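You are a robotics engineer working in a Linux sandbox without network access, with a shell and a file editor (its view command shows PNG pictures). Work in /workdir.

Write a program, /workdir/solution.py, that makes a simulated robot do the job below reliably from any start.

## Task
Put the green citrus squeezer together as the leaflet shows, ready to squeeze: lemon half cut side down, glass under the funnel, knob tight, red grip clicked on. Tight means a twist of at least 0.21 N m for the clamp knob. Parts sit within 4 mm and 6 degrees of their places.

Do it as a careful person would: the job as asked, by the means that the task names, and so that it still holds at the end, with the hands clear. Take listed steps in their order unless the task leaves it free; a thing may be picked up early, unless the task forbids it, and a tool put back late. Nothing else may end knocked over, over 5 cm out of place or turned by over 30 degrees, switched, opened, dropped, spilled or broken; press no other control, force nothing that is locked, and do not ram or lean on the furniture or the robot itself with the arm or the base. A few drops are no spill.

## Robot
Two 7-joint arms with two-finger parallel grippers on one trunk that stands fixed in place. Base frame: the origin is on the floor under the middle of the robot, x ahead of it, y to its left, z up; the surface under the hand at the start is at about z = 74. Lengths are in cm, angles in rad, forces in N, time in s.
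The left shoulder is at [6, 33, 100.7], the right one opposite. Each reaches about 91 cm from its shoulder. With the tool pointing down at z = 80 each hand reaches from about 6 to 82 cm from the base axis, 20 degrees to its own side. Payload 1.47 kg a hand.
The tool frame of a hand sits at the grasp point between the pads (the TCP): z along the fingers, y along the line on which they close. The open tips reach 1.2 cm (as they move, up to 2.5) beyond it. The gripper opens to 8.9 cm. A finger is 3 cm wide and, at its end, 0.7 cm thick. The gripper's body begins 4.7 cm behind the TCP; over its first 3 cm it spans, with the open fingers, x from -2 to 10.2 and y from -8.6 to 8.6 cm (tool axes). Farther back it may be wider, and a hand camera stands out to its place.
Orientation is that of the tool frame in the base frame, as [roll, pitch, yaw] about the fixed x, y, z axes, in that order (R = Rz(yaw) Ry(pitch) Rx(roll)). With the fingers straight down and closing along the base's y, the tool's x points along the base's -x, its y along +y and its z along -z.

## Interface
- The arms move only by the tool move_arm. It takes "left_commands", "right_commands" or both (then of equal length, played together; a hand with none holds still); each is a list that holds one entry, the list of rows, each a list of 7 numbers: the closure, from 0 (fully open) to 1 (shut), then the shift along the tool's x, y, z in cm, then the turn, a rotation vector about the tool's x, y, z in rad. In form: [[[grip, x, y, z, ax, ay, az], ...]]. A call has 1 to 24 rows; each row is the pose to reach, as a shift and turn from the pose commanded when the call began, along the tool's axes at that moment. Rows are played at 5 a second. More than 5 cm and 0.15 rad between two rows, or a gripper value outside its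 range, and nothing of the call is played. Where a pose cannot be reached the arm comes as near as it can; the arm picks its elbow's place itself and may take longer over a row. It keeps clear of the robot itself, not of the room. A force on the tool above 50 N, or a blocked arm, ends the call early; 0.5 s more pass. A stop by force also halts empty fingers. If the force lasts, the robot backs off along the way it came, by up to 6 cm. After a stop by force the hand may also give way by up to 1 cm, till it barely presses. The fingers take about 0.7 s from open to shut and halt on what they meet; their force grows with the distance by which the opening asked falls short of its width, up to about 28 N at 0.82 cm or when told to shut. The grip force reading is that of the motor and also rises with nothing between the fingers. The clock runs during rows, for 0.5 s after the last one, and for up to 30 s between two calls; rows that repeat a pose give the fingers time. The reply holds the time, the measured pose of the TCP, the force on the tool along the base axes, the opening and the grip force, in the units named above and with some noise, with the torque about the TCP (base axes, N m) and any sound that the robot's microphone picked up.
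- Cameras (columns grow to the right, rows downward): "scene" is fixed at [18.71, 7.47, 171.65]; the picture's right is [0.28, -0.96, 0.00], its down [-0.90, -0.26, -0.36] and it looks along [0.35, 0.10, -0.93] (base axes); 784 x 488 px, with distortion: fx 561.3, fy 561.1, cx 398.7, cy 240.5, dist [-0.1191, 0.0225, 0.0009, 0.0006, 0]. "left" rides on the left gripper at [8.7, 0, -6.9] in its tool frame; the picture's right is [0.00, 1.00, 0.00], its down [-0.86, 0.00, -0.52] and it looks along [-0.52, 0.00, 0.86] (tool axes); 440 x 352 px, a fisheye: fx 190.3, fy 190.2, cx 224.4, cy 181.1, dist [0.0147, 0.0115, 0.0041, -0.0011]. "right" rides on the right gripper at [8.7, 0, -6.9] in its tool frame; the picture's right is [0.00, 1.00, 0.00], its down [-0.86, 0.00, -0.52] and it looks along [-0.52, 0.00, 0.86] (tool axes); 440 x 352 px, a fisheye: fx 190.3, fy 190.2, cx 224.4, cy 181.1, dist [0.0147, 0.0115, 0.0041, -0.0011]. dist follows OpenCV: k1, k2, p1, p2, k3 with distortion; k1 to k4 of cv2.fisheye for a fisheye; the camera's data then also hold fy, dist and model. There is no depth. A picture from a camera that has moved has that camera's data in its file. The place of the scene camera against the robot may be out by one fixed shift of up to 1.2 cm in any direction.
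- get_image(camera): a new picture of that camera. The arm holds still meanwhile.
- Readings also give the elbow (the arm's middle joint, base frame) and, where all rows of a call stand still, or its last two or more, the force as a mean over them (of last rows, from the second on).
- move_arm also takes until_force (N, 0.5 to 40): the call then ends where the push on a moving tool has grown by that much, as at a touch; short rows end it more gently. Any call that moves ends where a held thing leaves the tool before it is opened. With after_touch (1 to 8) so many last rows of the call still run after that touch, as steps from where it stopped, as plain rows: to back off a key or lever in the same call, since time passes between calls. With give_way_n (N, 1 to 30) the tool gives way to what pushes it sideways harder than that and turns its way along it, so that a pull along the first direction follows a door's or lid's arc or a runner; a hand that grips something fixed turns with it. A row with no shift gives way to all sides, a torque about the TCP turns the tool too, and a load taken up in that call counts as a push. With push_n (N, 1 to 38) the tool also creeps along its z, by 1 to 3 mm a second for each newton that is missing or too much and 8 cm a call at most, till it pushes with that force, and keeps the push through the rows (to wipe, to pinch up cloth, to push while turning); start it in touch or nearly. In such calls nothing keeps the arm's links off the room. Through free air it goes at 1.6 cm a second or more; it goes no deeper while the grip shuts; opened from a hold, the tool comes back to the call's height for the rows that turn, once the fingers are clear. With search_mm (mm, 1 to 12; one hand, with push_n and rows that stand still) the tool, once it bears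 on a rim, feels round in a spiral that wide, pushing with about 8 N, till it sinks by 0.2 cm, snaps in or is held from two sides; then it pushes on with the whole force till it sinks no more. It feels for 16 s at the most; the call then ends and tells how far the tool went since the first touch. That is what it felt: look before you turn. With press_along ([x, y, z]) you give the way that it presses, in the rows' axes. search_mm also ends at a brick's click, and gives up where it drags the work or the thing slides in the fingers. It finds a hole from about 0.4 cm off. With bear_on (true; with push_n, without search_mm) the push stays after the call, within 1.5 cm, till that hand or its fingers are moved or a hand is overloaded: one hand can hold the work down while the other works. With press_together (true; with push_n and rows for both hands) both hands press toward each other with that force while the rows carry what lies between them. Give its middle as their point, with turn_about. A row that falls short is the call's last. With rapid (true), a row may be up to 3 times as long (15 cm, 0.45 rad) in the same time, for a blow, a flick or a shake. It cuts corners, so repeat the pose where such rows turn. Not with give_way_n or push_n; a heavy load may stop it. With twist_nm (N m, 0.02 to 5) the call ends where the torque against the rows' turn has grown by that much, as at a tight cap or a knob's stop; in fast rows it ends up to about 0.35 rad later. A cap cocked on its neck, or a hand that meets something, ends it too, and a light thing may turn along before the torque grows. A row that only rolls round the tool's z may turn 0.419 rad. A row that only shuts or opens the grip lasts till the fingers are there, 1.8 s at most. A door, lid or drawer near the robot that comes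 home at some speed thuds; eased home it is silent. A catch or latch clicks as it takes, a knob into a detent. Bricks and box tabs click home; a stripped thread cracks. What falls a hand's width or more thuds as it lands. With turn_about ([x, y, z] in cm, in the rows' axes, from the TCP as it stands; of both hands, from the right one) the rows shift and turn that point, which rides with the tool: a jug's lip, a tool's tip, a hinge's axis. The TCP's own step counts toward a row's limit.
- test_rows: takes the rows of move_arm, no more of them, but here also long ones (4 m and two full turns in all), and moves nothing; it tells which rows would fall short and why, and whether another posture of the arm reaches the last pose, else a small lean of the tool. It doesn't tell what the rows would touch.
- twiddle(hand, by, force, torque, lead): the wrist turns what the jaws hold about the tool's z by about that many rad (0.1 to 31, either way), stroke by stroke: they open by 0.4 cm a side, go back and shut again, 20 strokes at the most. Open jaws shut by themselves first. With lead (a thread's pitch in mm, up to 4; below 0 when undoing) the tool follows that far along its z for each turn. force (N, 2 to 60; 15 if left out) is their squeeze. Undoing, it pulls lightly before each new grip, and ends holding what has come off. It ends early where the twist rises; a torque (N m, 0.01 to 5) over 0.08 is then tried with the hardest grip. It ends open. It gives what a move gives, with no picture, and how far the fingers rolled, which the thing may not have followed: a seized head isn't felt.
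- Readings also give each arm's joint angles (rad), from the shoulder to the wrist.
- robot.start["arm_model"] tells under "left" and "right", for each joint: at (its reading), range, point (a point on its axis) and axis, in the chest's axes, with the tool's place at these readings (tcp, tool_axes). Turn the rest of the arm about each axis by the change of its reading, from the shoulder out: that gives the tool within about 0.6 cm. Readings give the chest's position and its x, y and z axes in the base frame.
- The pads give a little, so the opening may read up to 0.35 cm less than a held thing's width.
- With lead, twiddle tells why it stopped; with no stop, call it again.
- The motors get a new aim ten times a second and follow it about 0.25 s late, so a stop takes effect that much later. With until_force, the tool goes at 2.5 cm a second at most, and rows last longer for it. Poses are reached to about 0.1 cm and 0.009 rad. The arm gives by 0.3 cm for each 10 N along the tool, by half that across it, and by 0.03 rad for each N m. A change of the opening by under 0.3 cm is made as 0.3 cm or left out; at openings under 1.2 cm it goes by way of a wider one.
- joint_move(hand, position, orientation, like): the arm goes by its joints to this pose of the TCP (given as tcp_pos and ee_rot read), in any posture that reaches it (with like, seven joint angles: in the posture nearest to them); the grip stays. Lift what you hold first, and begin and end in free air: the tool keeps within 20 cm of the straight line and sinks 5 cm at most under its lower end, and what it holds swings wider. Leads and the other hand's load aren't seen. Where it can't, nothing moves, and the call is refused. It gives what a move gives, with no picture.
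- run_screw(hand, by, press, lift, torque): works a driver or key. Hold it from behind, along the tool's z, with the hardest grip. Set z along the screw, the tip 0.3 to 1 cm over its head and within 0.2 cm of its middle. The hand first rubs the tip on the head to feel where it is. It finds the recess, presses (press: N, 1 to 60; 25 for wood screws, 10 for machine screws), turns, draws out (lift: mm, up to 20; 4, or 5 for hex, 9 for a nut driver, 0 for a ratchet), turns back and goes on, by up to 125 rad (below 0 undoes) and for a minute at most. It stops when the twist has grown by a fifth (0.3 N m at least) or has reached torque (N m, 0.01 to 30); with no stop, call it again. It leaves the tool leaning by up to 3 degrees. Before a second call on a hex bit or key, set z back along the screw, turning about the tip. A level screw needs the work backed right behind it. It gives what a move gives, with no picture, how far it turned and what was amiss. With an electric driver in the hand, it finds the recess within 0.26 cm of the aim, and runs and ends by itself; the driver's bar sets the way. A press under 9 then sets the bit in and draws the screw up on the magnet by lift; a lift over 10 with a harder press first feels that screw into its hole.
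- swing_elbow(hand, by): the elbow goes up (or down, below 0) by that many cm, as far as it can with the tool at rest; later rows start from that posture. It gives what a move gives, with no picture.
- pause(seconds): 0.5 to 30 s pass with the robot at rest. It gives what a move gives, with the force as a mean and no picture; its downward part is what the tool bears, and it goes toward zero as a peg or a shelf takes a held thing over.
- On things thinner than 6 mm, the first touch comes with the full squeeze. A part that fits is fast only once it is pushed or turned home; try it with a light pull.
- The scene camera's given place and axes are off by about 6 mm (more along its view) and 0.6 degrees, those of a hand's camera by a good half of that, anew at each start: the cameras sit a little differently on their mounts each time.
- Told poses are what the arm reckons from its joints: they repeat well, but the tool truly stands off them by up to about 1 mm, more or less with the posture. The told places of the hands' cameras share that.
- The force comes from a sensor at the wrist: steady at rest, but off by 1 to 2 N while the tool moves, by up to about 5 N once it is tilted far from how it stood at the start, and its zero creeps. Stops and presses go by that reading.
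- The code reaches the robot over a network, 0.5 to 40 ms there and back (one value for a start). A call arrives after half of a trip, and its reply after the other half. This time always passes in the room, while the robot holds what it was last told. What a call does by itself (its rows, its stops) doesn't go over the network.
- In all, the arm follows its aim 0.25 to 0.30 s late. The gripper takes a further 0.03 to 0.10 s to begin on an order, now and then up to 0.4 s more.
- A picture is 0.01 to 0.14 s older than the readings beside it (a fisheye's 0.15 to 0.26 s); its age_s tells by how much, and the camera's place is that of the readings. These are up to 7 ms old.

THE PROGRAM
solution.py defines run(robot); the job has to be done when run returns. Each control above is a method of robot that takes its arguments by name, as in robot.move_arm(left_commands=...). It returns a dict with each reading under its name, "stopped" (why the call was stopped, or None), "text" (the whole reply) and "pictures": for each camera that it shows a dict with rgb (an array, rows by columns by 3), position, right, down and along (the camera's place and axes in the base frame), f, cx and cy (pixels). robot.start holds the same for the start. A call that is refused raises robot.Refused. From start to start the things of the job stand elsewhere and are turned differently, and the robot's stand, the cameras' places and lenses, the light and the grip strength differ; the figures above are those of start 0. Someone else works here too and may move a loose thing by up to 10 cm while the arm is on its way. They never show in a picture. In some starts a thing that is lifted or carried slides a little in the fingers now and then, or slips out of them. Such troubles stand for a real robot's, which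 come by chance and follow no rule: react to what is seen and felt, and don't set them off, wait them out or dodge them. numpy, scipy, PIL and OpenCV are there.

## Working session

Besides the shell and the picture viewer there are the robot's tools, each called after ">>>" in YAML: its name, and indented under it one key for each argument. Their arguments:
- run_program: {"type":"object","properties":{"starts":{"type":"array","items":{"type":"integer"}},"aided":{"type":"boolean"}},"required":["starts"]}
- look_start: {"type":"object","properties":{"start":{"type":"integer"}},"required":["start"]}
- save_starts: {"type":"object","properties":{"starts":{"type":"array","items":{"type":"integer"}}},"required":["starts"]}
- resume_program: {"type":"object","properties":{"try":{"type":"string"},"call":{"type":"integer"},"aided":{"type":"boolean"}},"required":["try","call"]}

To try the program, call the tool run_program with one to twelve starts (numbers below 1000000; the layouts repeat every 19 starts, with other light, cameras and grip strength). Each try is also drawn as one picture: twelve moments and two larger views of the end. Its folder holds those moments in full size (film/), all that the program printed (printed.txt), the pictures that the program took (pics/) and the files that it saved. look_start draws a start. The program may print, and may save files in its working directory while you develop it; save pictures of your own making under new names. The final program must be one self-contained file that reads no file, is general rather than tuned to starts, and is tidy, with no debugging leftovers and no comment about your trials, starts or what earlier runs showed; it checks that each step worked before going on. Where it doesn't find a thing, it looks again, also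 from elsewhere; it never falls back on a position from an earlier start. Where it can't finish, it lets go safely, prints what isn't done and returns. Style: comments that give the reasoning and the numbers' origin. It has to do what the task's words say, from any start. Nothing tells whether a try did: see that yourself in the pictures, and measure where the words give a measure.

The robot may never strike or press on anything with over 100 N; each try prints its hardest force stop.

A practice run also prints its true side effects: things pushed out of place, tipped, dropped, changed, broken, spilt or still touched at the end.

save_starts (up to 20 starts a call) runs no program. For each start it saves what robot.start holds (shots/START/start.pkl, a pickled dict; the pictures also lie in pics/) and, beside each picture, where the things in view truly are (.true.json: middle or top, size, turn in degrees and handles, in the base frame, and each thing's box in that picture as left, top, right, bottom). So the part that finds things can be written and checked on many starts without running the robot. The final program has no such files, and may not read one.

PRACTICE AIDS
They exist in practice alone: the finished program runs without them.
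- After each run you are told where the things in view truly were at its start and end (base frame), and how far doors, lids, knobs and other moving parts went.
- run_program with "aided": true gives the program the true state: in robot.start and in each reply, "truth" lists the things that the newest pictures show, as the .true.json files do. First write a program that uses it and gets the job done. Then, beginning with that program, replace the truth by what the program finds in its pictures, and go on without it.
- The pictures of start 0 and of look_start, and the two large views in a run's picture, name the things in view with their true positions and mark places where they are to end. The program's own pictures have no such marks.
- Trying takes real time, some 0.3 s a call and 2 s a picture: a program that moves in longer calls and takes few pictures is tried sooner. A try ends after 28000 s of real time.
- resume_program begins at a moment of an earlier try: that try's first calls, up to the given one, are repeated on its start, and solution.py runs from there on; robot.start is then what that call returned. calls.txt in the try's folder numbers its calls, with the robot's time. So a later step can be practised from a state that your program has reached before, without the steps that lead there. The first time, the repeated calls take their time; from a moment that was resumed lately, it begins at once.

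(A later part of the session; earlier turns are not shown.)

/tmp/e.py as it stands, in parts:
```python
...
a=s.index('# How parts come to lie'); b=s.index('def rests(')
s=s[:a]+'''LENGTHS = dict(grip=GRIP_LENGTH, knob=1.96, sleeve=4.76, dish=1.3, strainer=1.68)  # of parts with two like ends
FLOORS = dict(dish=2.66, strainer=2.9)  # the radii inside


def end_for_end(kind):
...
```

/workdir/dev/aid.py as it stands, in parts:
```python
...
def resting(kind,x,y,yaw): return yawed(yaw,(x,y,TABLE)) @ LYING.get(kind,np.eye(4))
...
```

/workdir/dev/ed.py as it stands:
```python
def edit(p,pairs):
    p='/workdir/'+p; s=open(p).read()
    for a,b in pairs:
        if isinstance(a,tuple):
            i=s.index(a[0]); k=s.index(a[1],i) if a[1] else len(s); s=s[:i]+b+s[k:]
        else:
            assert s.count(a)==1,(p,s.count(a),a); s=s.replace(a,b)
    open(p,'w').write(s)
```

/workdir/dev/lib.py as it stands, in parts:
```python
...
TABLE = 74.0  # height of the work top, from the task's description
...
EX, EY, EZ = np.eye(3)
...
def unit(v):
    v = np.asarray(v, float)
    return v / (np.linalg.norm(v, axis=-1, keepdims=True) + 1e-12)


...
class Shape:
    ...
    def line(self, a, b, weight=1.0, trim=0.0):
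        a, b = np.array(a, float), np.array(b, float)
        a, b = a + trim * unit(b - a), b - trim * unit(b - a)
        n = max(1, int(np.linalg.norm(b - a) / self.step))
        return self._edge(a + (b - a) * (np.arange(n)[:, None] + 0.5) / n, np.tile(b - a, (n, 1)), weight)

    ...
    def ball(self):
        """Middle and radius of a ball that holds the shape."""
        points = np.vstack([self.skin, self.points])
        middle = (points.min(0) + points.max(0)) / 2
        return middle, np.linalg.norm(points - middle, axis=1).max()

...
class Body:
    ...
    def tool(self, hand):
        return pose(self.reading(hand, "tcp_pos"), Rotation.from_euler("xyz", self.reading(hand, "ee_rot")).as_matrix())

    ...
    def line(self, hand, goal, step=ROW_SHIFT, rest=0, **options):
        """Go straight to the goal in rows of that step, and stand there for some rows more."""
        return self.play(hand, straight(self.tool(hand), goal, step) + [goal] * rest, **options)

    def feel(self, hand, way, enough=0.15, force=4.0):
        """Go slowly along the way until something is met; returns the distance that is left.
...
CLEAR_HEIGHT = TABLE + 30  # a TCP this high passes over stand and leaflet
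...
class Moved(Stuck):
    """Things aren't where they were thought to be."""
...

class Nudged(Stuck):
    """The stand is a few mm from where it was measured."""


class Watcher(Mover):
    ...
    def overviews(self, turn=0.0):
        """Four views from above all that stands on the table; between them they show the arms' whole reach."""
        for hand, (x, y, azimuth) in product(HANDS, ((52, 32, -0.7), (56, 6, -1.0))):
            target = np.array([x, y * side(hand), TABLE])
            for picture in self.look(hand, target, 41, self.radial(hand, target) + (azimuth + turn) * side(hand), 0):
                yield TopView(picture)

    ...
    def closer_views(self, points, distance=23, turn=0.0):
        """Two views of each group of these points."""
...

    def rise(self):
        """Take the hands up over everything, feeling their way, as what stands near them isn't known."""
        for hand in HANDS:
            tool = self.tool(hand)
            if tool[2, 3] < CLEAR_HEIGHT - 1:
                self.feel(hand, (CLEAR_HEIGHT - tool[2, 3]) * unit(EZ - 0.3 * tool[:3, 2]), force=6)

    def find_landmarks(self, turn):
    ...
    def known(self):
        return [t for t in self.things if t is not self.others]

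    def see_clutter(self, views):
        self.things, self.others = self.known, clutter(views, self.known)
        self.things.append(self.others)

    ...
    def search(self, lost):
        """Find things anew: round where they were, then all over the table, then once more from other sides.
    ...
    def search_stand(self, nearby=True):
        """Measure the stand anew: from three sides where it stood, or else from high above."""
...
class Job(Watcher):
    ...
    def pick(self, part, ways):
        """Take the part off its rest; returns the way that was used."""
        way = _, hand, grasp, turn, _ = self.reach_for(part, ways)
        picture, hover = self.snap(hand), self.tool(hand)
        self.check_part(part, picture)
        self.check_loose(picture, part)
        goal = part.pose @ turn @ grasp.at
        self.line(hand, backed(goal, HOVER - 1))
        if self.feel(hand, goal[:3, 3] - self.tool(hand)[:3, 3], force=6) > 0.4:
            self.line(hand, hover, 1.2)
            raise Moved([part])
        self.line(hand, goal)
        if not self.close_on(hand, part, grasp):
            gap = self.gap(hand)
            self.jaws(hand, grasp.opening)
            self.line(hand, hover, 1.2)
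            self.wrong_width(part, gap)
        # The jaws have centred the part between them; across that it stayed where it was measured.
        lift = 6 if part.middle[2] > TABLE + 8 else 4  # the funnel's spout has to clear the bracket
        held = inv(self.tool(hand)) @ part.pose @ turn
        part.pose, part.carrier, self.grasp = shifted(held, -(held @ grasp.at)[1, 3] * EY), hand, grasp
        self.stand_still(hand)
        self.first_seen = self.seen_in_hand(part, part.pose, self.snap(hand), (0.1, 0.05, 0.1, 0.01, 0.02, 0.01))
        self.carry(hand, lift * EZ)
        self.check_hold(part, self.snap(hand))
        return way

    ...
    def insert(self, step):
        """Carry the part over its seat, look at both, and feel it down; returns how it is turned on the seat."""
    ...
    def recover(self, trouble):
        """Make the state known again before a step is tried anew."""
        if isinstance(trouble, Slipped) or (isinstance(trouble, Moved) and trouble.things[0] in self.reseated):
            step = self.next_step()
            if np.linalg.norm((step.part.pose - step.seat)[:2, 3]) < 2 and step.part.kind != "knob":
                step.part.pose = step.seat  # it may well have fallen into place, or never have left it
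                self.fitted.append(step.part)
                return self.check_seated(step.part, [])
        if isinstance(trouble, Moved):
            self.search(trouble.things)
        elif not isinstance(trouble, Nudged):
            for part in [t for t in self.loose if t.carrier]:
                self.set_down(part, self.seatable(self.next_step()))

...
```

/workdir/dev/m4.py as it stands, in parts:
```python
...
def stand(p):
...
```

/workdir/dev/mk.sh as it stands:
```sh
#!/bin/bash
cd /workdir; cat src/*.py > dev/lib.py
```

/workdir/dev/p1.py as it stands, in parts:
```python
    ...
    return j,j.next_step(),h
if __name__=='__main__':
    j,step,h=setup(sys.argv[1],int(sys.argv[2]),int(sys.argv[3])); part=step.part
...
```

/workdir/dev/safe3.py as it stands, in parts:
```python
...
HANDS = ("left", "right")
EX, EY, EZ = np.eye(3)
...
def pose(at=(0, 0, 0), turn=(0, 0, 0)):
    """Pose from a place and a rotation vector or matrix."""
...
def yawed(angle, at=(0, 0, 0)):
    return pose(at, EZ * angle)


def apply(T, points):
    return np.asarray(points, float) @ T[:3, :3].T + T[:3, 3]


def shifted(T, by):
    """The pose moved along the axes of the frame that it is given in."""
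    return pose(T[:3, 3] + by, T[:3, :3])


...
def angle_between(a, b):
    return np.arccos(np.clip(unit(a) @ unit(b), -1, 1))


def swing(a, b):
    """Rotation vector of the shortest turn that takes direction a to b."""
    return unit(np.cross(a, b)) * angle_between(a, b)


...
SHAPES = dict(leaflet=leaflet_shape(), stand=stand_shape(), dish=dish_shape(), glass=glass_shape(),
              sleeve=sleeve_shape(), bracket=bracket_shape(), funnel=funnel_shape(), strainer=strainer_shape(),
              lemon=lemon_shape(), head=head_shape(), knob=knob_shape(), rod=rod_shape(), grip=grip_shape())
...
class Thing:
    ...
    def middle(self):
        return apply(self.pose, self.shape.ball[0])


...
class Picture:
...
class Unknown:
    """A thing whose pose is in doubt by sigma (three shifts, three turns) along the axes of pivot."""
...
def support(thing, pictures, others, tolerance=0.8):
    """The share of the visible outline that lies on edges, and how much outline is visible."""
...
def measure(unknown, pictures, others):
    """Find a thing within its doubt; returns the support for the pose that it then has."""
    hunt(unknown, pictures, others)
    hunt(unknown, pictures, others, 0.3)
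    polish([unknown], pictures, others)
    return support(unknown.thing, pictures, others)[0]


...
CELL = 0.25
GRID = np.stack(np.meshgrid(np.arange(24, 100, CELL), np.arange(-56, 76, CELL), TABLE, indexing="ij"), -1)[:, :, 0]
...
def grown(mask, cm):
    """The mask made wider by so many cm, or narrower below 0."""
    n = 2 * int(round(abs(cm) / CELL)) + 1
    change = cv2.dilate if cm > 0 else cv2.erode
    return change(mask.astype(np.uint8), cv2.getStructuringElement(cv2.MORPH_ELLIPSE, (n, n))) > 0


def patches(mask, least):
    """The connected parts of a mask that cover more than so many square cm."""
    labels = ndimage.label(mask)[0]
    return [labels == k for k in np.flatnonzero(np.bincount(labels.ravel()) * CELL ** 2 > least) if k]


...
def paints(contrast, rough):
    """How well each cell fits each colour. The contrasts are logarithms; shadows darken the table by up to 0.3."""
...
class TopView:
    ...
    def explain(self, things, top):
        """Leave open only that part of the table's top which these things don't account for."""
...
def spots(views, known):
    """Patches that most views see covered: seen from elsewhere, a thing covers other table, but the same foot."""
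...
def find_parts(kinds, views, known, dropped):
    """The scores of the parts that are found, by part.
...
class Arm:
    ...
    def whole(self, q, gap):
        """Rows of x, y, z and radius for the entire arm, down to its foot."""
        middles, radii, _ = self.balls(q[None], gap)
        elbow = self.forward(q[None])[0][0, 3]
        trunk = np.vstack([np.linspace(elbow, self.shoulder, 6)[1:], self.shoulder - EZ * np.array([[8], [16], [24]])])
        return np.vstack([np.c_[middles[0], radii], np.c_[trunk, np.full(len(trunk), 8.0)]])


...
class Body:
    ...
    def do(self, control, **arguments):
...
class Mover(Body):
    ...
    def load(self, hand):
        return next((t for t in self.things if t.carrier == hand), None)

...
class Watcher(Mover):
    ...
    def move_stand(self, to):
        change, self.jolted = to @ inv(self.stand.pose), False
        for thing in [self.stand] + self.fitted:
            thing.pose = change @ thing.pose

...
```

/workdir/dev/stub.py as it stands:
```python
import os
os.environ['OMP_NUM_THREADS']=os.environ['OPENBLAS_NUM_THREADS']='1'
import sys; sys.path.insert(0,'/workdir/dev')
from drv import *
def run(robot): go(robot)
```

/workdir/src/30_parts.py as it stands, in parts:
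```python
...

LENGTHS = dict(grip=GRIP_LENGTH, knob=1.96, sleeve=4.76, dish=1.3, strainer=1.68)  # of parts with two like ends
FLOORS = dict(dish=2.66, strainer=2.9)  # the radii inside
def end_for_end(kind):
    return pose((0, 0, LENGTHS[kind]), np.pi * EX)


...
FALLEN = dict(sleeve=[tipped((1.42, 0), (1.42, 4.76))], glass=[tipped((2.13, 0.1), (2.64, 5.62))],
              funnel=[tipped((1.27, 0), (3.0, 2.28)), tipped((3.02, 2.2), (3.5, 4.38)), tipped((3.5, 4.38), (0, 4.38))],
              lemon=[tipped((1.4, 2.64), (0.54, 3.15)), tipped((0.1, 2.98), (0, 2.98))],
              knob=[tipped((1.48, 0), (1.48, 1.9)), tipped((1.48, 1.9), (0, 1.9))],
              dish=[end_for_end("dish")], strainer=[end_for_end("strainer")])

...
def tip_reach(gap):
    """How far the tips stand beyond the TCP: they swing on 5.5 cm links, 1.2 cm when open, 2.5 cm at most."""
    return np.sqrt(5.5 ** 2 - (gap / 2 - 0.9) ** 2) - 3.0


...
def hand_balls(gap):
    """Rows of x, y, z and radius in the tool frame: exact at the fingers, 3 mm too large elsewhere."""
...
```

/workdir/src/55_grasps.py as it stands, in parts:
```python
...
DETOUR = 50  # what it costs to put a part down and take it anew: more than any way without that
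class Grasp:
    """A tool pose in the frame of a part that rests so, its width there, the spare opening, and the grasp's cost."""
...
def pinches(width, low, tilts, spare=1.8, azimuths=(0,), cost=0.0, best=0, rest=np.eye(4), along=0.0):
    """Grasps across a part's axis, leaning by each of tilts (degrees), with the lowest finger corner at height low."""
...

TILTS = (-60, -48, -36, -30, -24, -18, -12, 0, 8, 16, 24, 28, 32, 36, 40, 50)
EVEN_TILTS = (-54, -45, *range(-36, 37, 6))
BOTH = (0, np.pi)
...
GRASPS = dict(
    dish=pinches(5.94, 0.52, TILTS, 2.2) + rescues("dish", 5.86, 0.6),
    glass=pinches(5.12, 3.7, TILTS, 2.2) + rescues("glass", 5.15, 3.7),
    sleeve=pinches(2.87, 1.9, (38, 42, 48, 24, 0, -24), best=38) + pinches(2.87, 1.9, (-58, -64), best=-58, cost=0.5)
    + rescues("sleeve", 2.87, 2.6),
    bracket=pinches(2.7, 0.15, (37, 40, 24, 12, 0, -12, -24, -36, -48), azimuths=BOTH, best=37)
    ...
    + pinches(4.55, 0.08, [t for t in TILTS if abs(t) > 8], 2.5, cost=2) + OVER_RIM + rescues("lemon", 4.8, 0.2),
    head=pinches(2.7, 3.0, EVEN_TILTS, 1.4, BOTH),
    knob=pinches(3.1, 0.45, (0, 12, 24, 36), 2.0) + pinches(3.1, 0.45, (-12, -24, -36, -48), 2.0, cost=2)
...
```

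View /workdir/v/h133.png

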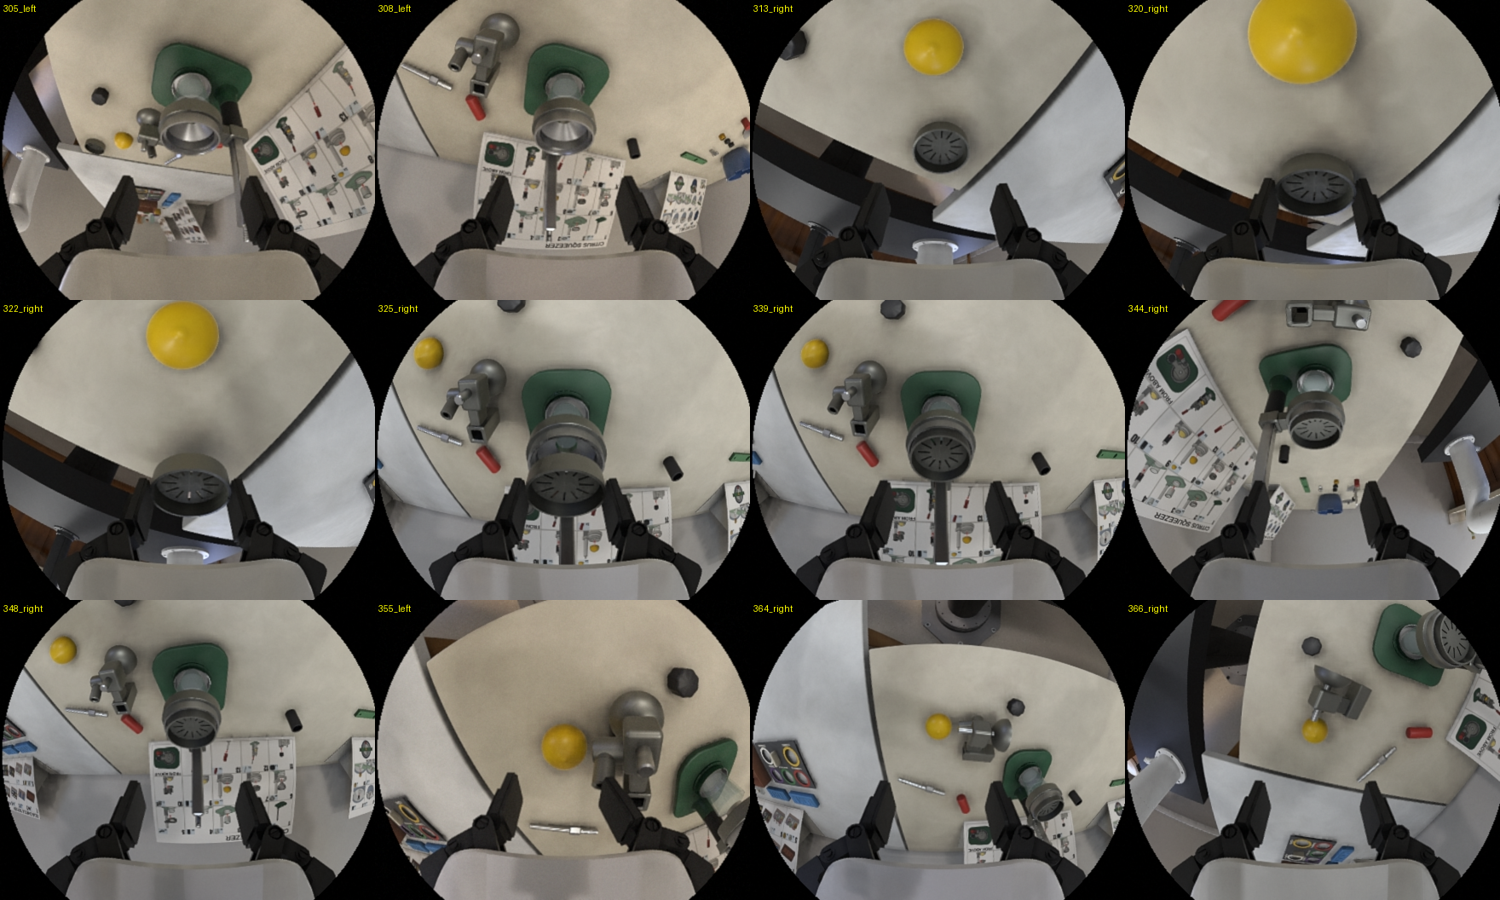

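```bash
cd /workdir; python3 - <<'E'
import glob,json
L=[l.split() for l in open('runs/068_start133/calls.txt')]
fs=sorted(glob.glob('runs/068_start133/pics/*.png')); fs=[f for f in fs if '/000_' not in f]
k=0
for l in L:
    tag=''
    if l[-1]=='get_image' or 'get_image' in l: tag=fs[k].split('/')[-1]; k+=1
    if 352<=int(l[0])<=400 or (tag and tag[:3] in('348','355')): print(' '.join(l),tag)
print(open(fs[60].replace('.png','.json')).read()[:600])
E
```

```text
307 725.6 s get_image 348_right.png
313 749.1 s get_image 355_left.png
352 863.9 s move_arm 
353 863.9 s get_image 397_right.png
354 864.7 s move_arm 
355 869.4 s move_arm 
356 870.7 s move_arm 
357 872.3 s move_arm 
358 874.6 s move_arm 
359 874.6 s get_image 403_right.png
360 877.9 s move_arm 
361 877.9 s get_image 406_right.png
362 884.5 s move_arm 
363 884.5 s get_image 408_right.png
364 885.3 s move_arm 
365 890.0 s move_arm 
366 891.4 s move_arm 
367 893.0 s move_arm 
368 895.3 s move_arm 
369 895.3 s get_image 414_right.png
370 898.7 s move_arm 
371 898.8 s get_image 416_right.png
372 905.9 s move_arm 
373 906.0 s get_image 418_right.png
374 911.5 s move_arm 
375 913.7 s move_arm 
376 913.7 s get_image 421_right.png
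377 917.2 s move_arm 
378 917.2 s get_image 423_right.png
379 927.6 s move_arm 
380 930.0 s move_arm 
381 932.2 s move_arm 
382 932.2 s get_image 428_left.png
383 935.2 s move_arm 
384 935.2 s get_image 430_left.png
385 939.1 s move_arm 
386 941.3 s move_arm 
387 941.4 s get_image 433_right.png
388 944.4 s move_arm 
389 944.4 s get_image 435_right.png
390 957.6 s move_arm 
391 963.1 s move_arm 
392 965.5 s move_arm 
393 965.5 s get_image 439_left.png
394 968.5 s move_arm 
395 968.5 s get_image 441_left.png
396 973.7 s move_arm 
397 979.2 s move_arm 
398 982.2 s move_arm 
399 982.2 s get_image 446_right.png
400 985.6 s move_arm 
{"position": [62.71, 25.77, 91.73], "right": [-0.262, -0.9651, -0.0014], "down": [-0.7471, 0.2019, 0.6333], "along": [-0.6109, 0.1671, -0.774], "f": 190.3, "cx": 224.4, "cy": 181.1, "fy": 190.2, "dist": [0.0147, 0.0115, 0.0041, -0.0011], "model": "fisheye", "age_s": 0.197}
```

```bash
cd /workdir; dev/mk.sh; sed 's/go(robot)/go(robot,None,7)/' dev/stub.py > solution.py; cat dev/rec.py | head -50
```

```text
from aid import *
class Counter:
    def __init__(s,r,n=0): s.r=r; s.n=n; s.start=r.start; s.Refused=r.Refused; s.truth=r.start.get('truth'); s.real=0
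    def __getattr__(s,k):
        f=getattr(s.r,k)
        def g(**a):
            s.n+=1; t=time.time(); x=f(**a); s.real+=time.time()-t
            if 'truth' in x and k=='get_image': s.truth=x['truth']
            return x
        return g
def entry(b,p,tag=''):
    return dict(tag=tag,cam=p.camera.name,pic=p.data,read={k:v for k,v in b.reply.items() if k not in('pictures','arm_model','text','truth')},truth=b.robot.truth,things=[(t.kind,t.pose.copy(),t.carrier) for t in b.things if t.kind in SHAPES])
def load(run):
    d=pickle.load(open(f'/workdir/runs/{run}/log.pkl','rb'))
    class R: start=d['start']
    b=Mover(R); P=[]
    for e in [e for e in d['log'] if e['cam']!='scene']:
        b.reply=e['read']
        p=Picture(e['pic'],b.cameras[e['cam']],{h:b.tool(h) for h in HANDS},{h:b.gap(h) for h in HANDS},{h:b.whole_arm(h) for h in HANDS})
        p.tag=e['tag']; p.truth=e['truth']; p.read=e['read']; p.things=[Thing(*t) for t in e['things']]; p.extra=e.get('extra'); P.append(p)
    b.truth=[]
    for t in [t for p in P for t in p.truth or []]:
        if not any(u['name']==t['name'] and np.linalg.norm(np.subtract(u['centre'],t['centre']))<1 for u in b.truth): b.truth.append(t)
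    return b,P
SURVEY=['021_start0','021_start1']+[f'022_start{s}' for s in range(21,33)]+[f'023_start{s}' for s in range(33,38)]
```

>>> run_program:
  starts: [133]
  aided: true

```text
start 133: the program ran to its end; ended at 766 s after 332 calls; force stops 0; side effects: none; picture: runs/069_start133/film.png
truly, at the start (base frame, cm): squeezer stand middle [57.6, 10.0, 85.8], turned -87.0 degrees; drip dish middle [40.8, 22.4, 74.7], turned 119.0 degrees; juice glass middle [38.8, 44.5, 76.8], turned 64.0 degrees; spacer sleeve middle [66.4, 32.8, 76.4], turned 38.0 degrees; spacer sleeve middle [49.8, 21.1, 76.4], turned -106.0 degrees; funnel bracket middle [52.4, 47.2, 74.9], turned 87.0 degrees; juice funnel middle [57.9, 34.1, 76.2], turned -44.0 degrees; round strainer middle [36.4, -17.1, 74.8], turned 117.0 degrees; small lemon half middle [45.3, -11.2, 75.7], turned 104.0 degrees; squeezer head middle [53.2, -2.5, 78.1], turned -95.0 degrees; lever rod middle [60.6, -15.5, 74.7], turned 69.0 degrees; clamp knob middle [40.6, 2.9, 75.0], turned 63.0 degrees; lever grip middle [66.3, -5.0, 75.2], turned 137.0 degrees; crank knob middle [41.2, 60.5, 75.6], turned -90.0 degrees; crown nut middle [50.2, 60.5, 74.8], turned -90.0 degrees; citrus squeezer leaflet middle [85.2, 17.1, 87.3], turned -90.0 degrees
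truly, at the end (base frame, cm): squeezer stand middle [62.6, 18.2, 85.8], turned -84.0 degrees; drip dish middle [61.0, 18.0, 76.1], turned 124.0 degrees; juice glass middle [61.1, 18.0, 78.5], turned -37.0 degrees; spacer sleeve middle [67.0, 33.2, 76.4], turned 34.0 degrees; spacer sleeve middle [67.3, 18.7, 81.2], turned 80.0 degrees; funnel bracket middle [62.9, 18.2, 84.4], turned -84.0 degrees; juice funnel middle [61.2, 18.0, 84.2], turned -99.0 degrees; round strainer middle [61.2, 18.0, 86.6], turned -88.0 degrees; small lemon half middle [61.0, 18.0, 87.7], turned 168.0 degrees; squeezer head middle [53.2, -2.5, 78.1], turned -95.0 degrees; lever rod middle [60.6, -15.5, 74.7], turned 69.0 degrees; clamp knob middle [40.6, 2.9, 75.0], turned 63.0 degrees; lever grip middle [66.3, -5.0, 75.2], turned 137.0 degrees; crank knob middle [41.2, 60.5, 75.6], turned -90.0 degrees; crown nut middle [50.2, 60.5, 74.8], turned -90.0 degrees; mill paddle middle [40.2, 71.0, 78.7], turned -90.0 degrees
16 survey survey
180 4funnel the funnel not where expected None []
194 4funnel the funnel not where expected None []
219 4funnel the sleeve not where expected None []
['sleeve not fitted', 'head not fitted'] 766.0 cpu 90
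```

```bash
cd /workdir; d=$(ls -d runs/* | tail -1); echo $d; sed -n '/== state 6/,$p' $d/notes.txt | head -32 | cut -c1-170; grep "== state" $d/notes.txt | tail -3
```

```text
runs/069_start133
 300 p75     700 == state 6 call 300 cpu 88
 301 p75     706 reach lemon left 0 16 [45.18 -11.26 82.99] tilt 0.24 cost 1.33
 302 p76     706 hover lemon 0.88 [0.16 0.06 -0.01 | 0.0 -0.0 -0.0]
 302 p76     706        true-mine [-0.05 -0.06 0.20] yaw 104.0 tilt 0
 302 p76     706   near head 0.59 124.42
 302 p76     706   near grip 0.00 0.00
 302 p76     706   near knob 0.58 56.13
 302 p76     706   near rod 0.64 98.62
 311 p76     720 closed lemon 4.72 8.60
 315 p78     723 hold 43.47 47.33 [0.09 0.00 0.05 | 0.0 -3.9 -0.0] [0.02 0.00 0.04]
 315 p78     723        true-mine [-0.11 0.02 0.15] yaw 105.0 tilt 0
 317 p79     728 hold 37.19 51.56 [0.08 -0.00 0.05 | 0.0 -2.0 0.0] [0.04 -0.00 0.05]
 317 p79     728        true-mine [-0.02 0.00 0.09] yaw 170.0 tilt 0
 317 p79     728 stand 0.72 0.81 185.78 [0.05 -0.02 0.01]
 320 p79     731 lowered 1.49 [0.80 -0.70 -0.40]
 323 p80     734 seated 1 0.56 [0.03 -0.04 0.14] 0.00
 330 p82     756 seated 3 0.63 [0.03 -0.05 0.14] 0.00
 330 p82     756        true-mine [-0.02 -0.04 0.19] yaw 168.0 tilt 2 | stand true-mine [0.07 0.02 -0.29] yaw -84.0 tilt 0
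 330 p82     756 == state 7 call 330 cpu 90
 258 p66     609 == state 5 call 258 cpu 85
 300 p75     700 == state 6 call 300 cpu 88
 330 p82     756 == state 7 call 330 cpu 90
```

```bash
cd /workdir; export OMP_NUM_THREADS=1 OPENBLAS_NUM_THREADS=1; sed -n '/== state 4/,/== state 5/p' runs/069_start133/notes.txt | grep -v "true-mine" | cut -c1-150 | head -34; cat > dev/k1.py <<'E'
from drv import *
import json
from PIL import Image
def job133():
    j=pickle.load(open('/workdir/runs/069_start133/state_6.pkl','rb'))
    for t in j.things: t.shape=t.shape or SHAPES[t.kind]
    ref=[t for t in j.things if t.kind=='stand'][0]
    j0=pickle.load(open('/workdir/runs/069_start133/state_0.pkl','rb'))
    j.move_stand(j0.stand.pose)
    return j
def pic(j,name,gap=7.0,run='068_start133'):
    d=json.load(open(f'/workdir/runs/{run}/pics/{name}.json')); d['rgb']=np.array(Image.open(f'/workdir/runs/{run}/pics/{name}.png').convert('RGB'))
    h=name.split('_')[1]
    p=Picture(d,j.cameras[h],{k:j.parks[k][0] for k in HANDS},{k:gap for k in HANDS},{k:j.arms[k].whole(j.rest[k],8) for k in HANDS})
    p.loads=[]; return p
if __name__=='__main__':
    j=job133(); p=pic(j,'355_left')
    for t in j.loose+[j.stand]:
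        print(t.kind,t.middle.round(1),np.round(support(t,[p],j.things,1.5),2),np.round(support(t,[p],j.things,0.8),2))
    v=TopView(p)
    for s in spots([v],j.known): print(s.middle,s.radius,s.solid,s.depths.max())
    top=j.top; v.explain(j.known,top); odd=(v.paints['odd']>140)&v.open
    print([ (GRID[c].mean(0).round(1),c.sum()*CELL**2) for c in patches(grown(grown(odd,-0.5),0.5),2)])
E
cd dev; python3 k1.py
```

```text
 170 p44     398 == state 4 call 170 cpu 41
 171 p44     404 reach funnel left 7 8 [57.95 34.03 85.87] tilt 0.21 cost 0.88
 172 p45     404 hover funnel 0.55 [0.05 0.03 -0.01 | 0.0 0.0 -0.0]
 172 p45     404   near sleeve 0.88 75.38
 172 p45     404   near stand 0.75 208.06
 176 p45     412 closed funnel 7.04 28.20
 179 p46     415      >> move_arm {'stopped': 'stopped in row 6 (left hand): the held thing left the tool; the commanded pose is now the measured one'
 180 p46     417 TROUBLE the funnel not where expected None []
 185 p48     430 reach funnel left 17 8 [60.87 43.30 82.68] tilt 50.14 cost 51.68
 186 p49     430 hover funnel 0.62 [-0.16 -0.09 -0.20 | -1.2 0.0 0.9]
 186 p49     430   near sleeve 0.81 106.14
 186 p49     430   near stand 0.78 235.04
 190 p49     439 closed funnel 6.96 27.60
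 193 p50     441      >> move_arm {'stopped': 'stopped in row 6 (left hand): the held thing left the tool; the commanded pose is now the measured one'
 194 p50     443 TROUBLE the funnel not where expected None []
 200 p52     461 reach funnel left 23 4 [56.91 33.33 82.81] tilt 49.68 cost 74.06
 201 p53     461 hover funnel 0.50 [0.05 -0.16 0.04 | -1.4 0.0 1.1]
 201 p53     461   near sleeve 0.85 101.89
 201 p53     461   near stand 0.76 111.53
 205 p53     470 closed funnel 7.04 27.90
 209 p55     472 hold 85.95 88.87 [-0.01 -0.01 0.01 | -0.0 0.2 0.1] [-0.01 -0.01 0.02]
 211 p55     509      >> move_arm {'stopped': "stopped in row 15 (left hand): the force on the tool changed by as much as was asked; the commanded pos
 212 p55     511      >> move_arm {'stopped': "stopped in row 4 (left hand): the force on the tool changed by as much as was asked; the commanded pose
 218 p55     534 reach funnel left 17 8 [52.03 43.33 82.75] tilt 49.90 cost 51.81
 219 p56     534 hover funnel 0.67 [-0.15 0.10 -0.13 | 4.1 -0.0 -3.1]
 219 p56     534   near sleeve 0.18 91.33
 219 p56     534   near stand 0.79 226.33
 219 p56     534 TROUBLE the sleeve not where expected None []
 224 p58     548 reach funnel left 17 8 [52.67 43.10 82.80] tilt 49.68 cost 51.84
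 225 p59     548 hover funnel 0.74 [0.01 0.05 0.10 | 0.2 -0.0 -0.2]
 225 p59     548   near sleeve 0.84 92.31
 225 p59     548   near stand 0.77 226.56
 229 p59     556 closed funnel 6.96 27.80
 233 p61     559 hold 109.07 109.53 [-0.01 -0.00 0.02 | 0.0 -0.3 0.0] [-0.02 -0.00 0.02]
leaflet [80.9 17.  87.5] [ 0.22 11.  ] [ 0.15 11.  ]
head [53.1 -2.4 78.1] [  0.21 121.26] [  0.11 121.26]
lemon [ 45.2 -11.2  75.5] [ 0.68 53.  ] [ 0.39 53.  ]
grip [66.2 -5.  75.2] [0. 0.] [0. 0.]
knob [40.6  2.9 75. ] [ 0.56 57.03] [ 0.35 57.03]
rod [ 60.5 -15.5  74.7] [ 0.62 99.5 ] [ 0.48 99.5 ]
sleeve [67.1 33.2 76.4] [0. 0.] [0. 0.]
stand [62.5 18.2 86.1] [  0.18 147.35] [  0.1  147.35]
[47.25  -4.125 74.   ] 7.629097259833564 True 3.1622776601683795
[55.125 10.625 74.   ] 7.683179680314654 True 4.25
[57.5   -8.625 74.   ] 2.752839443193155 False 0.5
[(array([45.7, -4.4, 74. ]), np.float64(63.4375)), (array([56. ,  9.9, 74. ]), np.float64(128.3125))]
```

```bash
cd /workdir; python3 - <<'E'
import glob,collections,numpy as np
D=collections.defaultdict(list)
for f in sorted(glob.glob('runs/0[3-6]*/notes.txt')):
    for l in open(f):
        if '   near ' in l:
            w=l.split(); k,s,o=w[4],float(w[5]),float(w[6])
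            if o>20: D[k].append((s,o))
for k,v in D.items():
    v=np.array(v); a=np.sort(v[v[:,1]>40,0]); b=np.sort(v[v[:,1]<=40,0])
    print(k,len(a),'low',a[:9],'5%',np.percentile(a,5).round(2),'| small',len(b),b[:5])
E
grep -n "def check_loose" -A12 src/85_watcher.py; grep -n "def search(" -A30 src/85_watcher.py
```

```text
lemon 11 low [0.69 0.81 0.82 0.84 0.84 0.85 0.86 0.86 0.87] 5% 0.75 | small 27 [0.6  0.71 0.74 0.74 0.75]
grip 147 low [0.3  0.41 0.44 0.5  0.51 0.52 0.52 0.52 0.53] 5% 0.52 | small 10 [0.2  0.52 0.58 0.58 0.63]
knob 63 low [0.47 0.52 0.54 0.55 0.55 0.56 0.58 0.58 0.59] 5% 0.55 | small 45 [0.44 0.49 0.5  0.55 0.56]
head 113 low [0.42 0.47 0.51 0.52 0.52 0.55 0.56 0.57 0.57] 5% 0.56 | small 6 [0.4  0.66 0.73 0.74 0.75]
rod 94 low [0.31 0.35 0.35 0.36 0.37 0.38 0.39 0.39 0.39] 5% 0.38 | small 6 [0.54 0.58 0.61 0.65 0.67]
stand 278 low [0.44 0.46 0.53 0.54 0.56 0.56 0.57 0.57 0.58] 5% 0.61 | small 1 [0.42]
sleeve 126 low [0.18 0.47 0.5  0.57 0.58 0.63 0.64 0.65 0.66] 5% 0.64 | small 18 [0.53 0.62 0.63 0.65 0.71]
bracket 45 low [0.51 0.54 0.66 0.67 0.7  0.71 0.71 0.71 0.72] 5% 0.66 | small 4 [0.6  0.66 0.68 0.71]
funnel 72 low [0.08 0.3  0.31 0.31 0.36 0.36 0.39 0.4  0.44] 5% 0.34 | small 8 [0.45 0.46 0.46 0.5  0.56]
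strainer 37 low [0.18 0.4  0.56 0.58 0.6  0.61 0.64 0.64 0.68] 5% 0.53 | small 1 [0.55]
glass 26 low [0.36 0.38 0.4  0.43 0.44 0.45 0.47 0.48 0.48] 5% 0.38 | small 0 []
dish 1 low [0.88] 5% 0.88 | small 0 []
234:    def check_loose(self, picture, but):
235-        """Anything loose near the hand that the picture should show, and doesn't, may now stand in its way."""
236-        gone = []
237-        for thing in self.loose + [self.stand]:
238-            if np.linalg.norm((thing.middle - but.middle)[:2]) < 22 and thing is not but and thing.kind != "leaflet":
239-                score, outline = support(thing, [picture], self.things, 1.5)
240-                self.note("  near", thing.kind, score, outline)
241-                gone += [thing] * bool(outline > 40 and score < 0.2)
242-        if gone:
243-            raise Moved(gone)
244-
245-    def note(self, *what):
246-        pass
154:    def search(self, lost):
155-        """Find things anew: round where they were, then all over the table, then once more from other sides.
156-
157-        What isn't found is kept as clutter only; returns whether all were found.
158-        """
159-        if self.stand in lost:
160-            self.search_stand(nearby=False)
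161-        lost, flat = [t for t in lost if t is not self.stand], [t for t in lost if t.kind in FLOORS]
162-        self.things = [t for t in self.things if t not in lost]
163-        places, views, turn = [t.middle for t in lost], [], wrap(0.6 * self.vain_searches, 2.2)
164-        for more in (self.closer_views(places, 30, turn), self.overviews(turn),
165-                     self.closer_views(places, 25, turn - 1.6), self.overviews(turn + 1.6)):
166-            views += more if lost else ()
167-            for found in self.find([t.kind for t in lost], views, dropped=True) if lost and views else ():
168-                alike = [t for t in lost if t.kind == found.kind]
169-                thing = min(alike, key=lambda t: np.linalg.norm(t.middle - found.middle))
170-                thing.pose = found.pose
171-                lost.remove(thing)
172-                self.things.append(thing)
173-                heaps = self.others.shape
174-                apart = np.linalg.norm((heaps.skin - thing.middle)[:, :2], axis=1)
175-                heaps.skin = heaps.skin[apart > thing.shape.ball[1] + 1]
176-        if lost and views:
177-            self.vain_searches += 1
178-            self.see_clutter(views)
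179-        for part in (t for t in flat if t not in lost):
180-            face(part, self.inspect(part), self.things)
181-            self.note("faced", part.pose)
182-        return not lost
183-
184-    def search_stand(self, nearby=True):
```

```bash
cd /workdir; export OMP_NUM_THREADS=1 OPENBLAS_NUM_THREADS=1; python3 - <<'E'
import sys; sys.path.insert(0,'dev')
from ed import edit
edit('src/85_watcher.py',[
('''        """Anything loose near the hand that the picture should show, and doesn't, may now stand in its way."""
''','''        """Anything loose near the hand that the picture should show, and doesn't, may now stand in its way.

        In its place even the polished rod has 30 % of its outline on edges; chance gives an empty place up to 20 %.
        """
'''),
('outline > 40 and score < 0.2)','outline > 40 and score < 0.29)'),
('''    def rise(self):
        """Take the hands up over everything, feeling their way, as what stands near them isn't known."""
''','''    def rise(self, height=CLEAR_HEIGHT):
        """Take the hands up, feeling their way, as what stands near them isn't known."""
'''),
('''            if tool[2, 3] < CLEAR_HEIGHT - 1:
                self.feel(hand, (CLEAR_HEIGHT - tool[2, 3]) * unit(EZ - 0.3 * tool[:3, 2]), force=6)
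''','''            if tool[2, 3] < height - 1:
                self.feel(hand, (height - tool[2, 3]) * unit(EZ - 0.3 * tool[:3, 2]), force=6)
'''),
('''            self.search_stand(nearby=False)
        lost, flat''','''            self.search_stand(nearby=False)
        self.rise(TABLE + 14)  # the fingers then pass over the head, the tallest part, wherever it now stands
        lost, flat'''),
('''class Nudged(Stuck):''','''class Blocked(Moved):
    """The way down to a part has ended on something, which may be the part or another thing."""


class Nudged(Stuck):'''),
])
edit('src/90_job.py',[
('''            self.line(hand, hover, 1.2)
            raise Moved([part])
        self.line(hand, goal)''','''            self.line(hand, hover, 1.2)
            raise Blocked([part])
        self.line(hand, goal)'''),
('''            self.search(trouble.things)
''','''            self.search(trouble.things)
            if isinstance(trouble, Blocked):
                self.see_clutter([*self.closer_views([trouble.things[0].middle], 30), *self.overviews()])
'''),
])
E
dev/mk.sh; cat > dev/k2.py <<'E'
from lib import *
from scipy.spatial import ConvexHull
S=SHAPES['head']
P=np.vstack([S.skin,S.points])
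# centre of mass from the solids
g=np.stack(np.meshgrid(np.arange(-1.5,9.4,.1),np.arange(-3.1,4.2,.1),np.arange(0.05,8.2,.1),indexing='ij'),-1).reshape(-1,3)
ins=np.zeros(len(g),bool); parts=[]
for pl,bore in S.solids:
    m=(g@pl[:,:3].T<=pl[:,3]).all(1)
    if bore is not None: m&=~(g@bore[:,:3].T<=bore[:,3]).all(1)
    parts.append(m); ins|=m
print('com',g[ins].mean(0),ins.sum()*1e-3,[round(m.sum()*1e-3,1) for m in parts])
dome=parts[4]; w=ins*1.0; w[dome]*=0.35; com2=(g*w[:,None]).sum(0)/w.sum(); print('hollow dome',com2)
H=P[ConvexHull(P).vertices]
from scipy.optimize import minimize
rng=np.random.default_rng(0)
for com in (g[ins].mean(0),com2):
    U=unit(rng.normal(size=(3000,3)))
    h=lambda U:-((H-com)@U.T).min(0)
    for s in np.r_[np.full(400,0.01),np.full(200,0.003)]:
        V=unit(U+s*rng.normal(size=U.shape)); b=h(V)<h(U); U[b]=V[b]
    left=np.ones(len(U),bool); out=[]
    while left.any():
        i=np.flatnonzero(left)[h(U[left]).argmin()]; m=left&(U@U[i]>0.985); left&=~m
        z=P@U[i]; 
        if m.mean()>0.004: print('up',U[i].round(3),'share %.2f'%m.mean(),'com height %.2f'%h(U[i:i+1])[0],'bbox mid %.2f'%((z.max()-z.min())/2),'low %.2f'%z.min(),'ball mid %.2f'%(S.ball[0]@U[i]-z.min()))
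    print()
E
cd dev; python3 k2.py
```

```text
com [4.30145613 0.34149686 3.00278326] 125.19500000000001 [np.float64(26.4), np.float64(9.4), np.float64(33.2), np.float64(2.4), np.float64(38.1), np.float64(12.1), np.float64(3.6)]
hollow dome [3.83380866 0.42584081 3.54332257]
up [-0.021  0.96  -0.278] share 0.27 com height 2.40 bbox mid 2.99 low -2.99 ball mid 2.30
up [ 0.096  0.984 -0.149] share 0.02 com height 2.65 bbox mid 3.21 low -2.35 ball mid 2.66
up [ 0. -0.  1.] share 0.18 com height 3.00 bbox mid 4.05 low -0.00 ball mid 4.05
up [ 0.201 -0.89   0.408] share 0.16 com height 3.26 bbox mid 3.28 low -1.47 ball mid 3.43
up [ 0.298 -0.919  0.258] share 0.03 com height 3.39 bbox mid 3.29 low -1.65 ball mid 3.36
up [ 0.392 -0.913  0.112] share 0.04 com height 3.47 bbox mid 3.58 low -1.76 ball mid 3.26
up [-0.827 -0.529 -0.188] share 0.10 com height 3.75 bbox mid 4.94 low -8.05 ball mid 3.77
up [-0.966 -0.    -0.259] share 0.05 com height 3.94 bbox mid 5.09 low -8.87 ball mid 4.04
up [ 0.289 -0.    -0.957] share 0.07 com height 4.50 bbox mid 4.39 low -6.13 ball mid 3.39
up [ 1. -0. -0.] share 0.04 com height 5.65 bbox mid 5.27 low -1.35 ball mid 5.27

up [-0.021  0.96  -0.278] share 0.27 com height 2.34 bbox mid 2.99 low -2.99 ball mid 2.30
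up [ 0.093  0.984 -0.15 ] share 0.02 com height 2.61 bbox mid 3.21 low -2.37 ball mid 2.66
up [ 0.209  0.978 -0.013] share 0.00 com height 2.86 bbox mid 3.45 low -1.69 ball mid 2.98
up [ 0.462 -0.887  0.   ] share 0.13 com height 3.22 bbox mid 3.83 low -1.82 ball mid 3.15
up [ 0.371 -0.917  0.144] share 0.01 com height 3.28 bbox mid 3.50 low -1.74 ball mid 3.28
up [ 0.201 -0.89   0.408] share 0.09 com height 3.31 bbox mid 3.28 low -1.47 ball mid 3.43
up [-0. -0.  1.] share 0.14 com height 3.54 bbox mid 4.05 low -0.00 ball mid 4.05
up [ 0.289 -0.    -0.957] share 0.12 com height 3.85 bbox mid 4.39 low -6.13 ball mid 3.39
up [-0.827 -0.529 -0.188] share 0.06 com height 3.99 bbox mid 4.94 low -8.05 ball mid 3.77
up [-0.678 -0.578 -0.455] share 0.03 com height 4.10 bbox mid 5.12 low -8.55 ball mid 3.74
up [-0.966 -0.    -0.259] share 0.05 com height 4.25 bbox mid 5.09 low -8.87 ball mid 4.04
up [ 1. -0. -0.] share 0.04 com height 5.18 bbox mid 5.27 low -1.35 ball mid 5.27
```

```bash
cd /workdir; export OMP_NUM_THREADS=1 OPENBLAS_NUM_THREADS=1; python3 - <<'E'
import sys; sys.path.insert(0,'dev')
from ed import edit
edit('src/30_parts.py',[
('''LENGTHS = dict(''','''def resting(kind, up):
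    """How a part lies when that direction of its own frame points up."""
    at = pose(turn=swing(up, EZ))
    return shifted(at, -apply(at, SHAPES[kind].skin)[:, 2].min() * EZ)


# The faces of the head's hull that its weight stays over: two with its collar up, three on a side, its top, its back.
HEAD_UPS = ((-0.97, 0, -0.26), (-0.83, -0.53, -0.19), (-0.02, 0.96, -0.28), (0.46, -0.89, 0), (0.2, -0.89, 0.41),
            (0.29, 0, -0.96), (1, 0, 0))
LENGTHS = dict('''),
('''              dish=[end_for_end("dish")], strainer=[end_for_end("strainer")])''',
'''              dish=[end_for_end("dish")], strainer=[end_for_end("strainer")],
              head=[resting("head", up) for up in HEAD_UPS])'''),
])
edit('src/55_grasps.py',[
('''TILTS = (-60''','''def collar_rescues():
    """Grasps across and along a fallen head's collar, each as deep as the table and the rest of the head allow.

    From its side no single turn stands it up: a grasp from its back brings the collar up, then one from its top will do.
    """
    found, skin = [], cKDTree(SHAPES["head"].skin)
    for rest, (axis, width), degrees, sign in product(FALLEN["head"], ((EY, 2.7), (EZ, 6.0)), range(0, 360, 15), (1, -1)):
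        along, balls = apply(pose(turn=axis * np.radians(degrees)), EX), hand_balls(width + 1.8)
        axes = np.c_[np.cross(sign * axis, along), sign * axis, along]
        for depth in (1.1, 0.6, 0.1) if rest[2, :3] @ along < -0.3 else ():
            at = pose(3 * EZ + (depth - tip_reach(width)) * along, axes)
            middles = apply(at, balls[:, :3])
            if (np.minimum(skin.query(middles)[0], apply(rest, middles)[:, 2] - 0.3) > balls[:, 3] + 0.25).all():
                cost = DETOUR + 10 * angle_between(along, -EZ) + 8 * angle_between(along, EX) - 2 * depth
                found.append(Grasp(rest, rest @ at, width, 1.8, cost))
                break
    return found


TILTS = (-60'''),
('''head=pinches(2.7, 3.0, EVEN_TILTS, 1.4, BOTH),''','''head=pinches(2.7, 3.0, EVEN_TILTS, 1.4, BOTH) + collar_rescues(),'''),
])
E
dev/mk.sh; cat > dev/k3.py <<'E'
from k1 import *
import time
for r in FALLEN['head']:
    G=[g for g in GRASPS['head'] if np.allclose(g.up,r[2,:3])]
    print(r[2,:3].round(2),len(G),sorted([(round(g.cost-50),g.width,round(np.degrees(np.arccos(-g.up@g.at[:3,2])))) for g in G])[:5])
j=job133(); 
st=[t for t in j.things if t.kind=='stand'][0]; j.move_stand(shifted(yawed(-0.05,st.pose[:3,3])@pose(turn=st.pose[:3,:3]),(-5.1,-8.5,0)))
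j.stand.pose=None or j.stand.pose
head=[t for t in j.things if t.kind=='head'][0]; j.things.remove(head)
V=[TopView(pic(j,n)) for n in('364_right','366_right')]
t=time.time(); F=find_parts(['head'],V,j.known,True); print(time.time()-t,[(s,p.pose[2,:3].round(2),p.middle.round(2)) for p,s in F.items()])
for p in F:
    P=[pic(j,n) for n in('364_right','366_right','373_left','383_right','385_right','387_right')]
    print(measure(Unknown(p,(.3,.3,.2,.08,.08,.08)),P,j.known),p.pose[2,:3].round(3),p.middle.round(2),apply(p.pose,p.shape.skin)[:,2].min())
E
cd dev; time python3 k3.py
```

```text
[-0.97  0.   -0.26] 36 [(12, 2.7, 45), (12, 2.7, 45), (12, 2.7, 60), (12, 2.7, 60), (13, 2.7, 30)]
[-0.83 -0.53 -0.19] 36 [(12, 2.7, 52), (12, 2.7, 52), (12, 2.7, 63), (12, 2.7, 63), (13, 2.7, 41)]
[-0.02  0.96 -0.28] 8 [(24, 6.0, 33), (24, 6.0, 33), (26, 6.0, 21), (26, 6.0, 21), (27, 6.0, 16)]
[ 0.46 -0.89  0.  ] 11 [(24, 6.0, 57), (25, 6.0, 42), (26, 6.0, 27), (26, 6.0, 27), (26, 6.0, 42)]
[ 0.2  -0.89  0.41] 10 [(26, 6.0, 36), (26, 6.0, 36), (28, 6.0, 27), (28, 6.0, 27), (29, 6.0, 24)]
[ 0.29  0.   -0.96] 12 [(28, 2.7, 62), (32, 2.7, 47), (32, 2.7, 47), (37, 2.7, 32), (37, 2.7, 32)]
[1. 0. 0.] 1 [(34, 6.0, 45)]
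4.153908729553223 [(np.float64(0.39856440024814827), array([ 0.46, -0.89,  0.  ]), array([46.22, -4.39, 77.15]))]
0.46920862551046266 [ 0.456 -0.89  -0.001] [46.24 -4.39 77.28] 74.12457305371208
real	0m5.552s
user	0m5.179s
sys	0m0.127s
```

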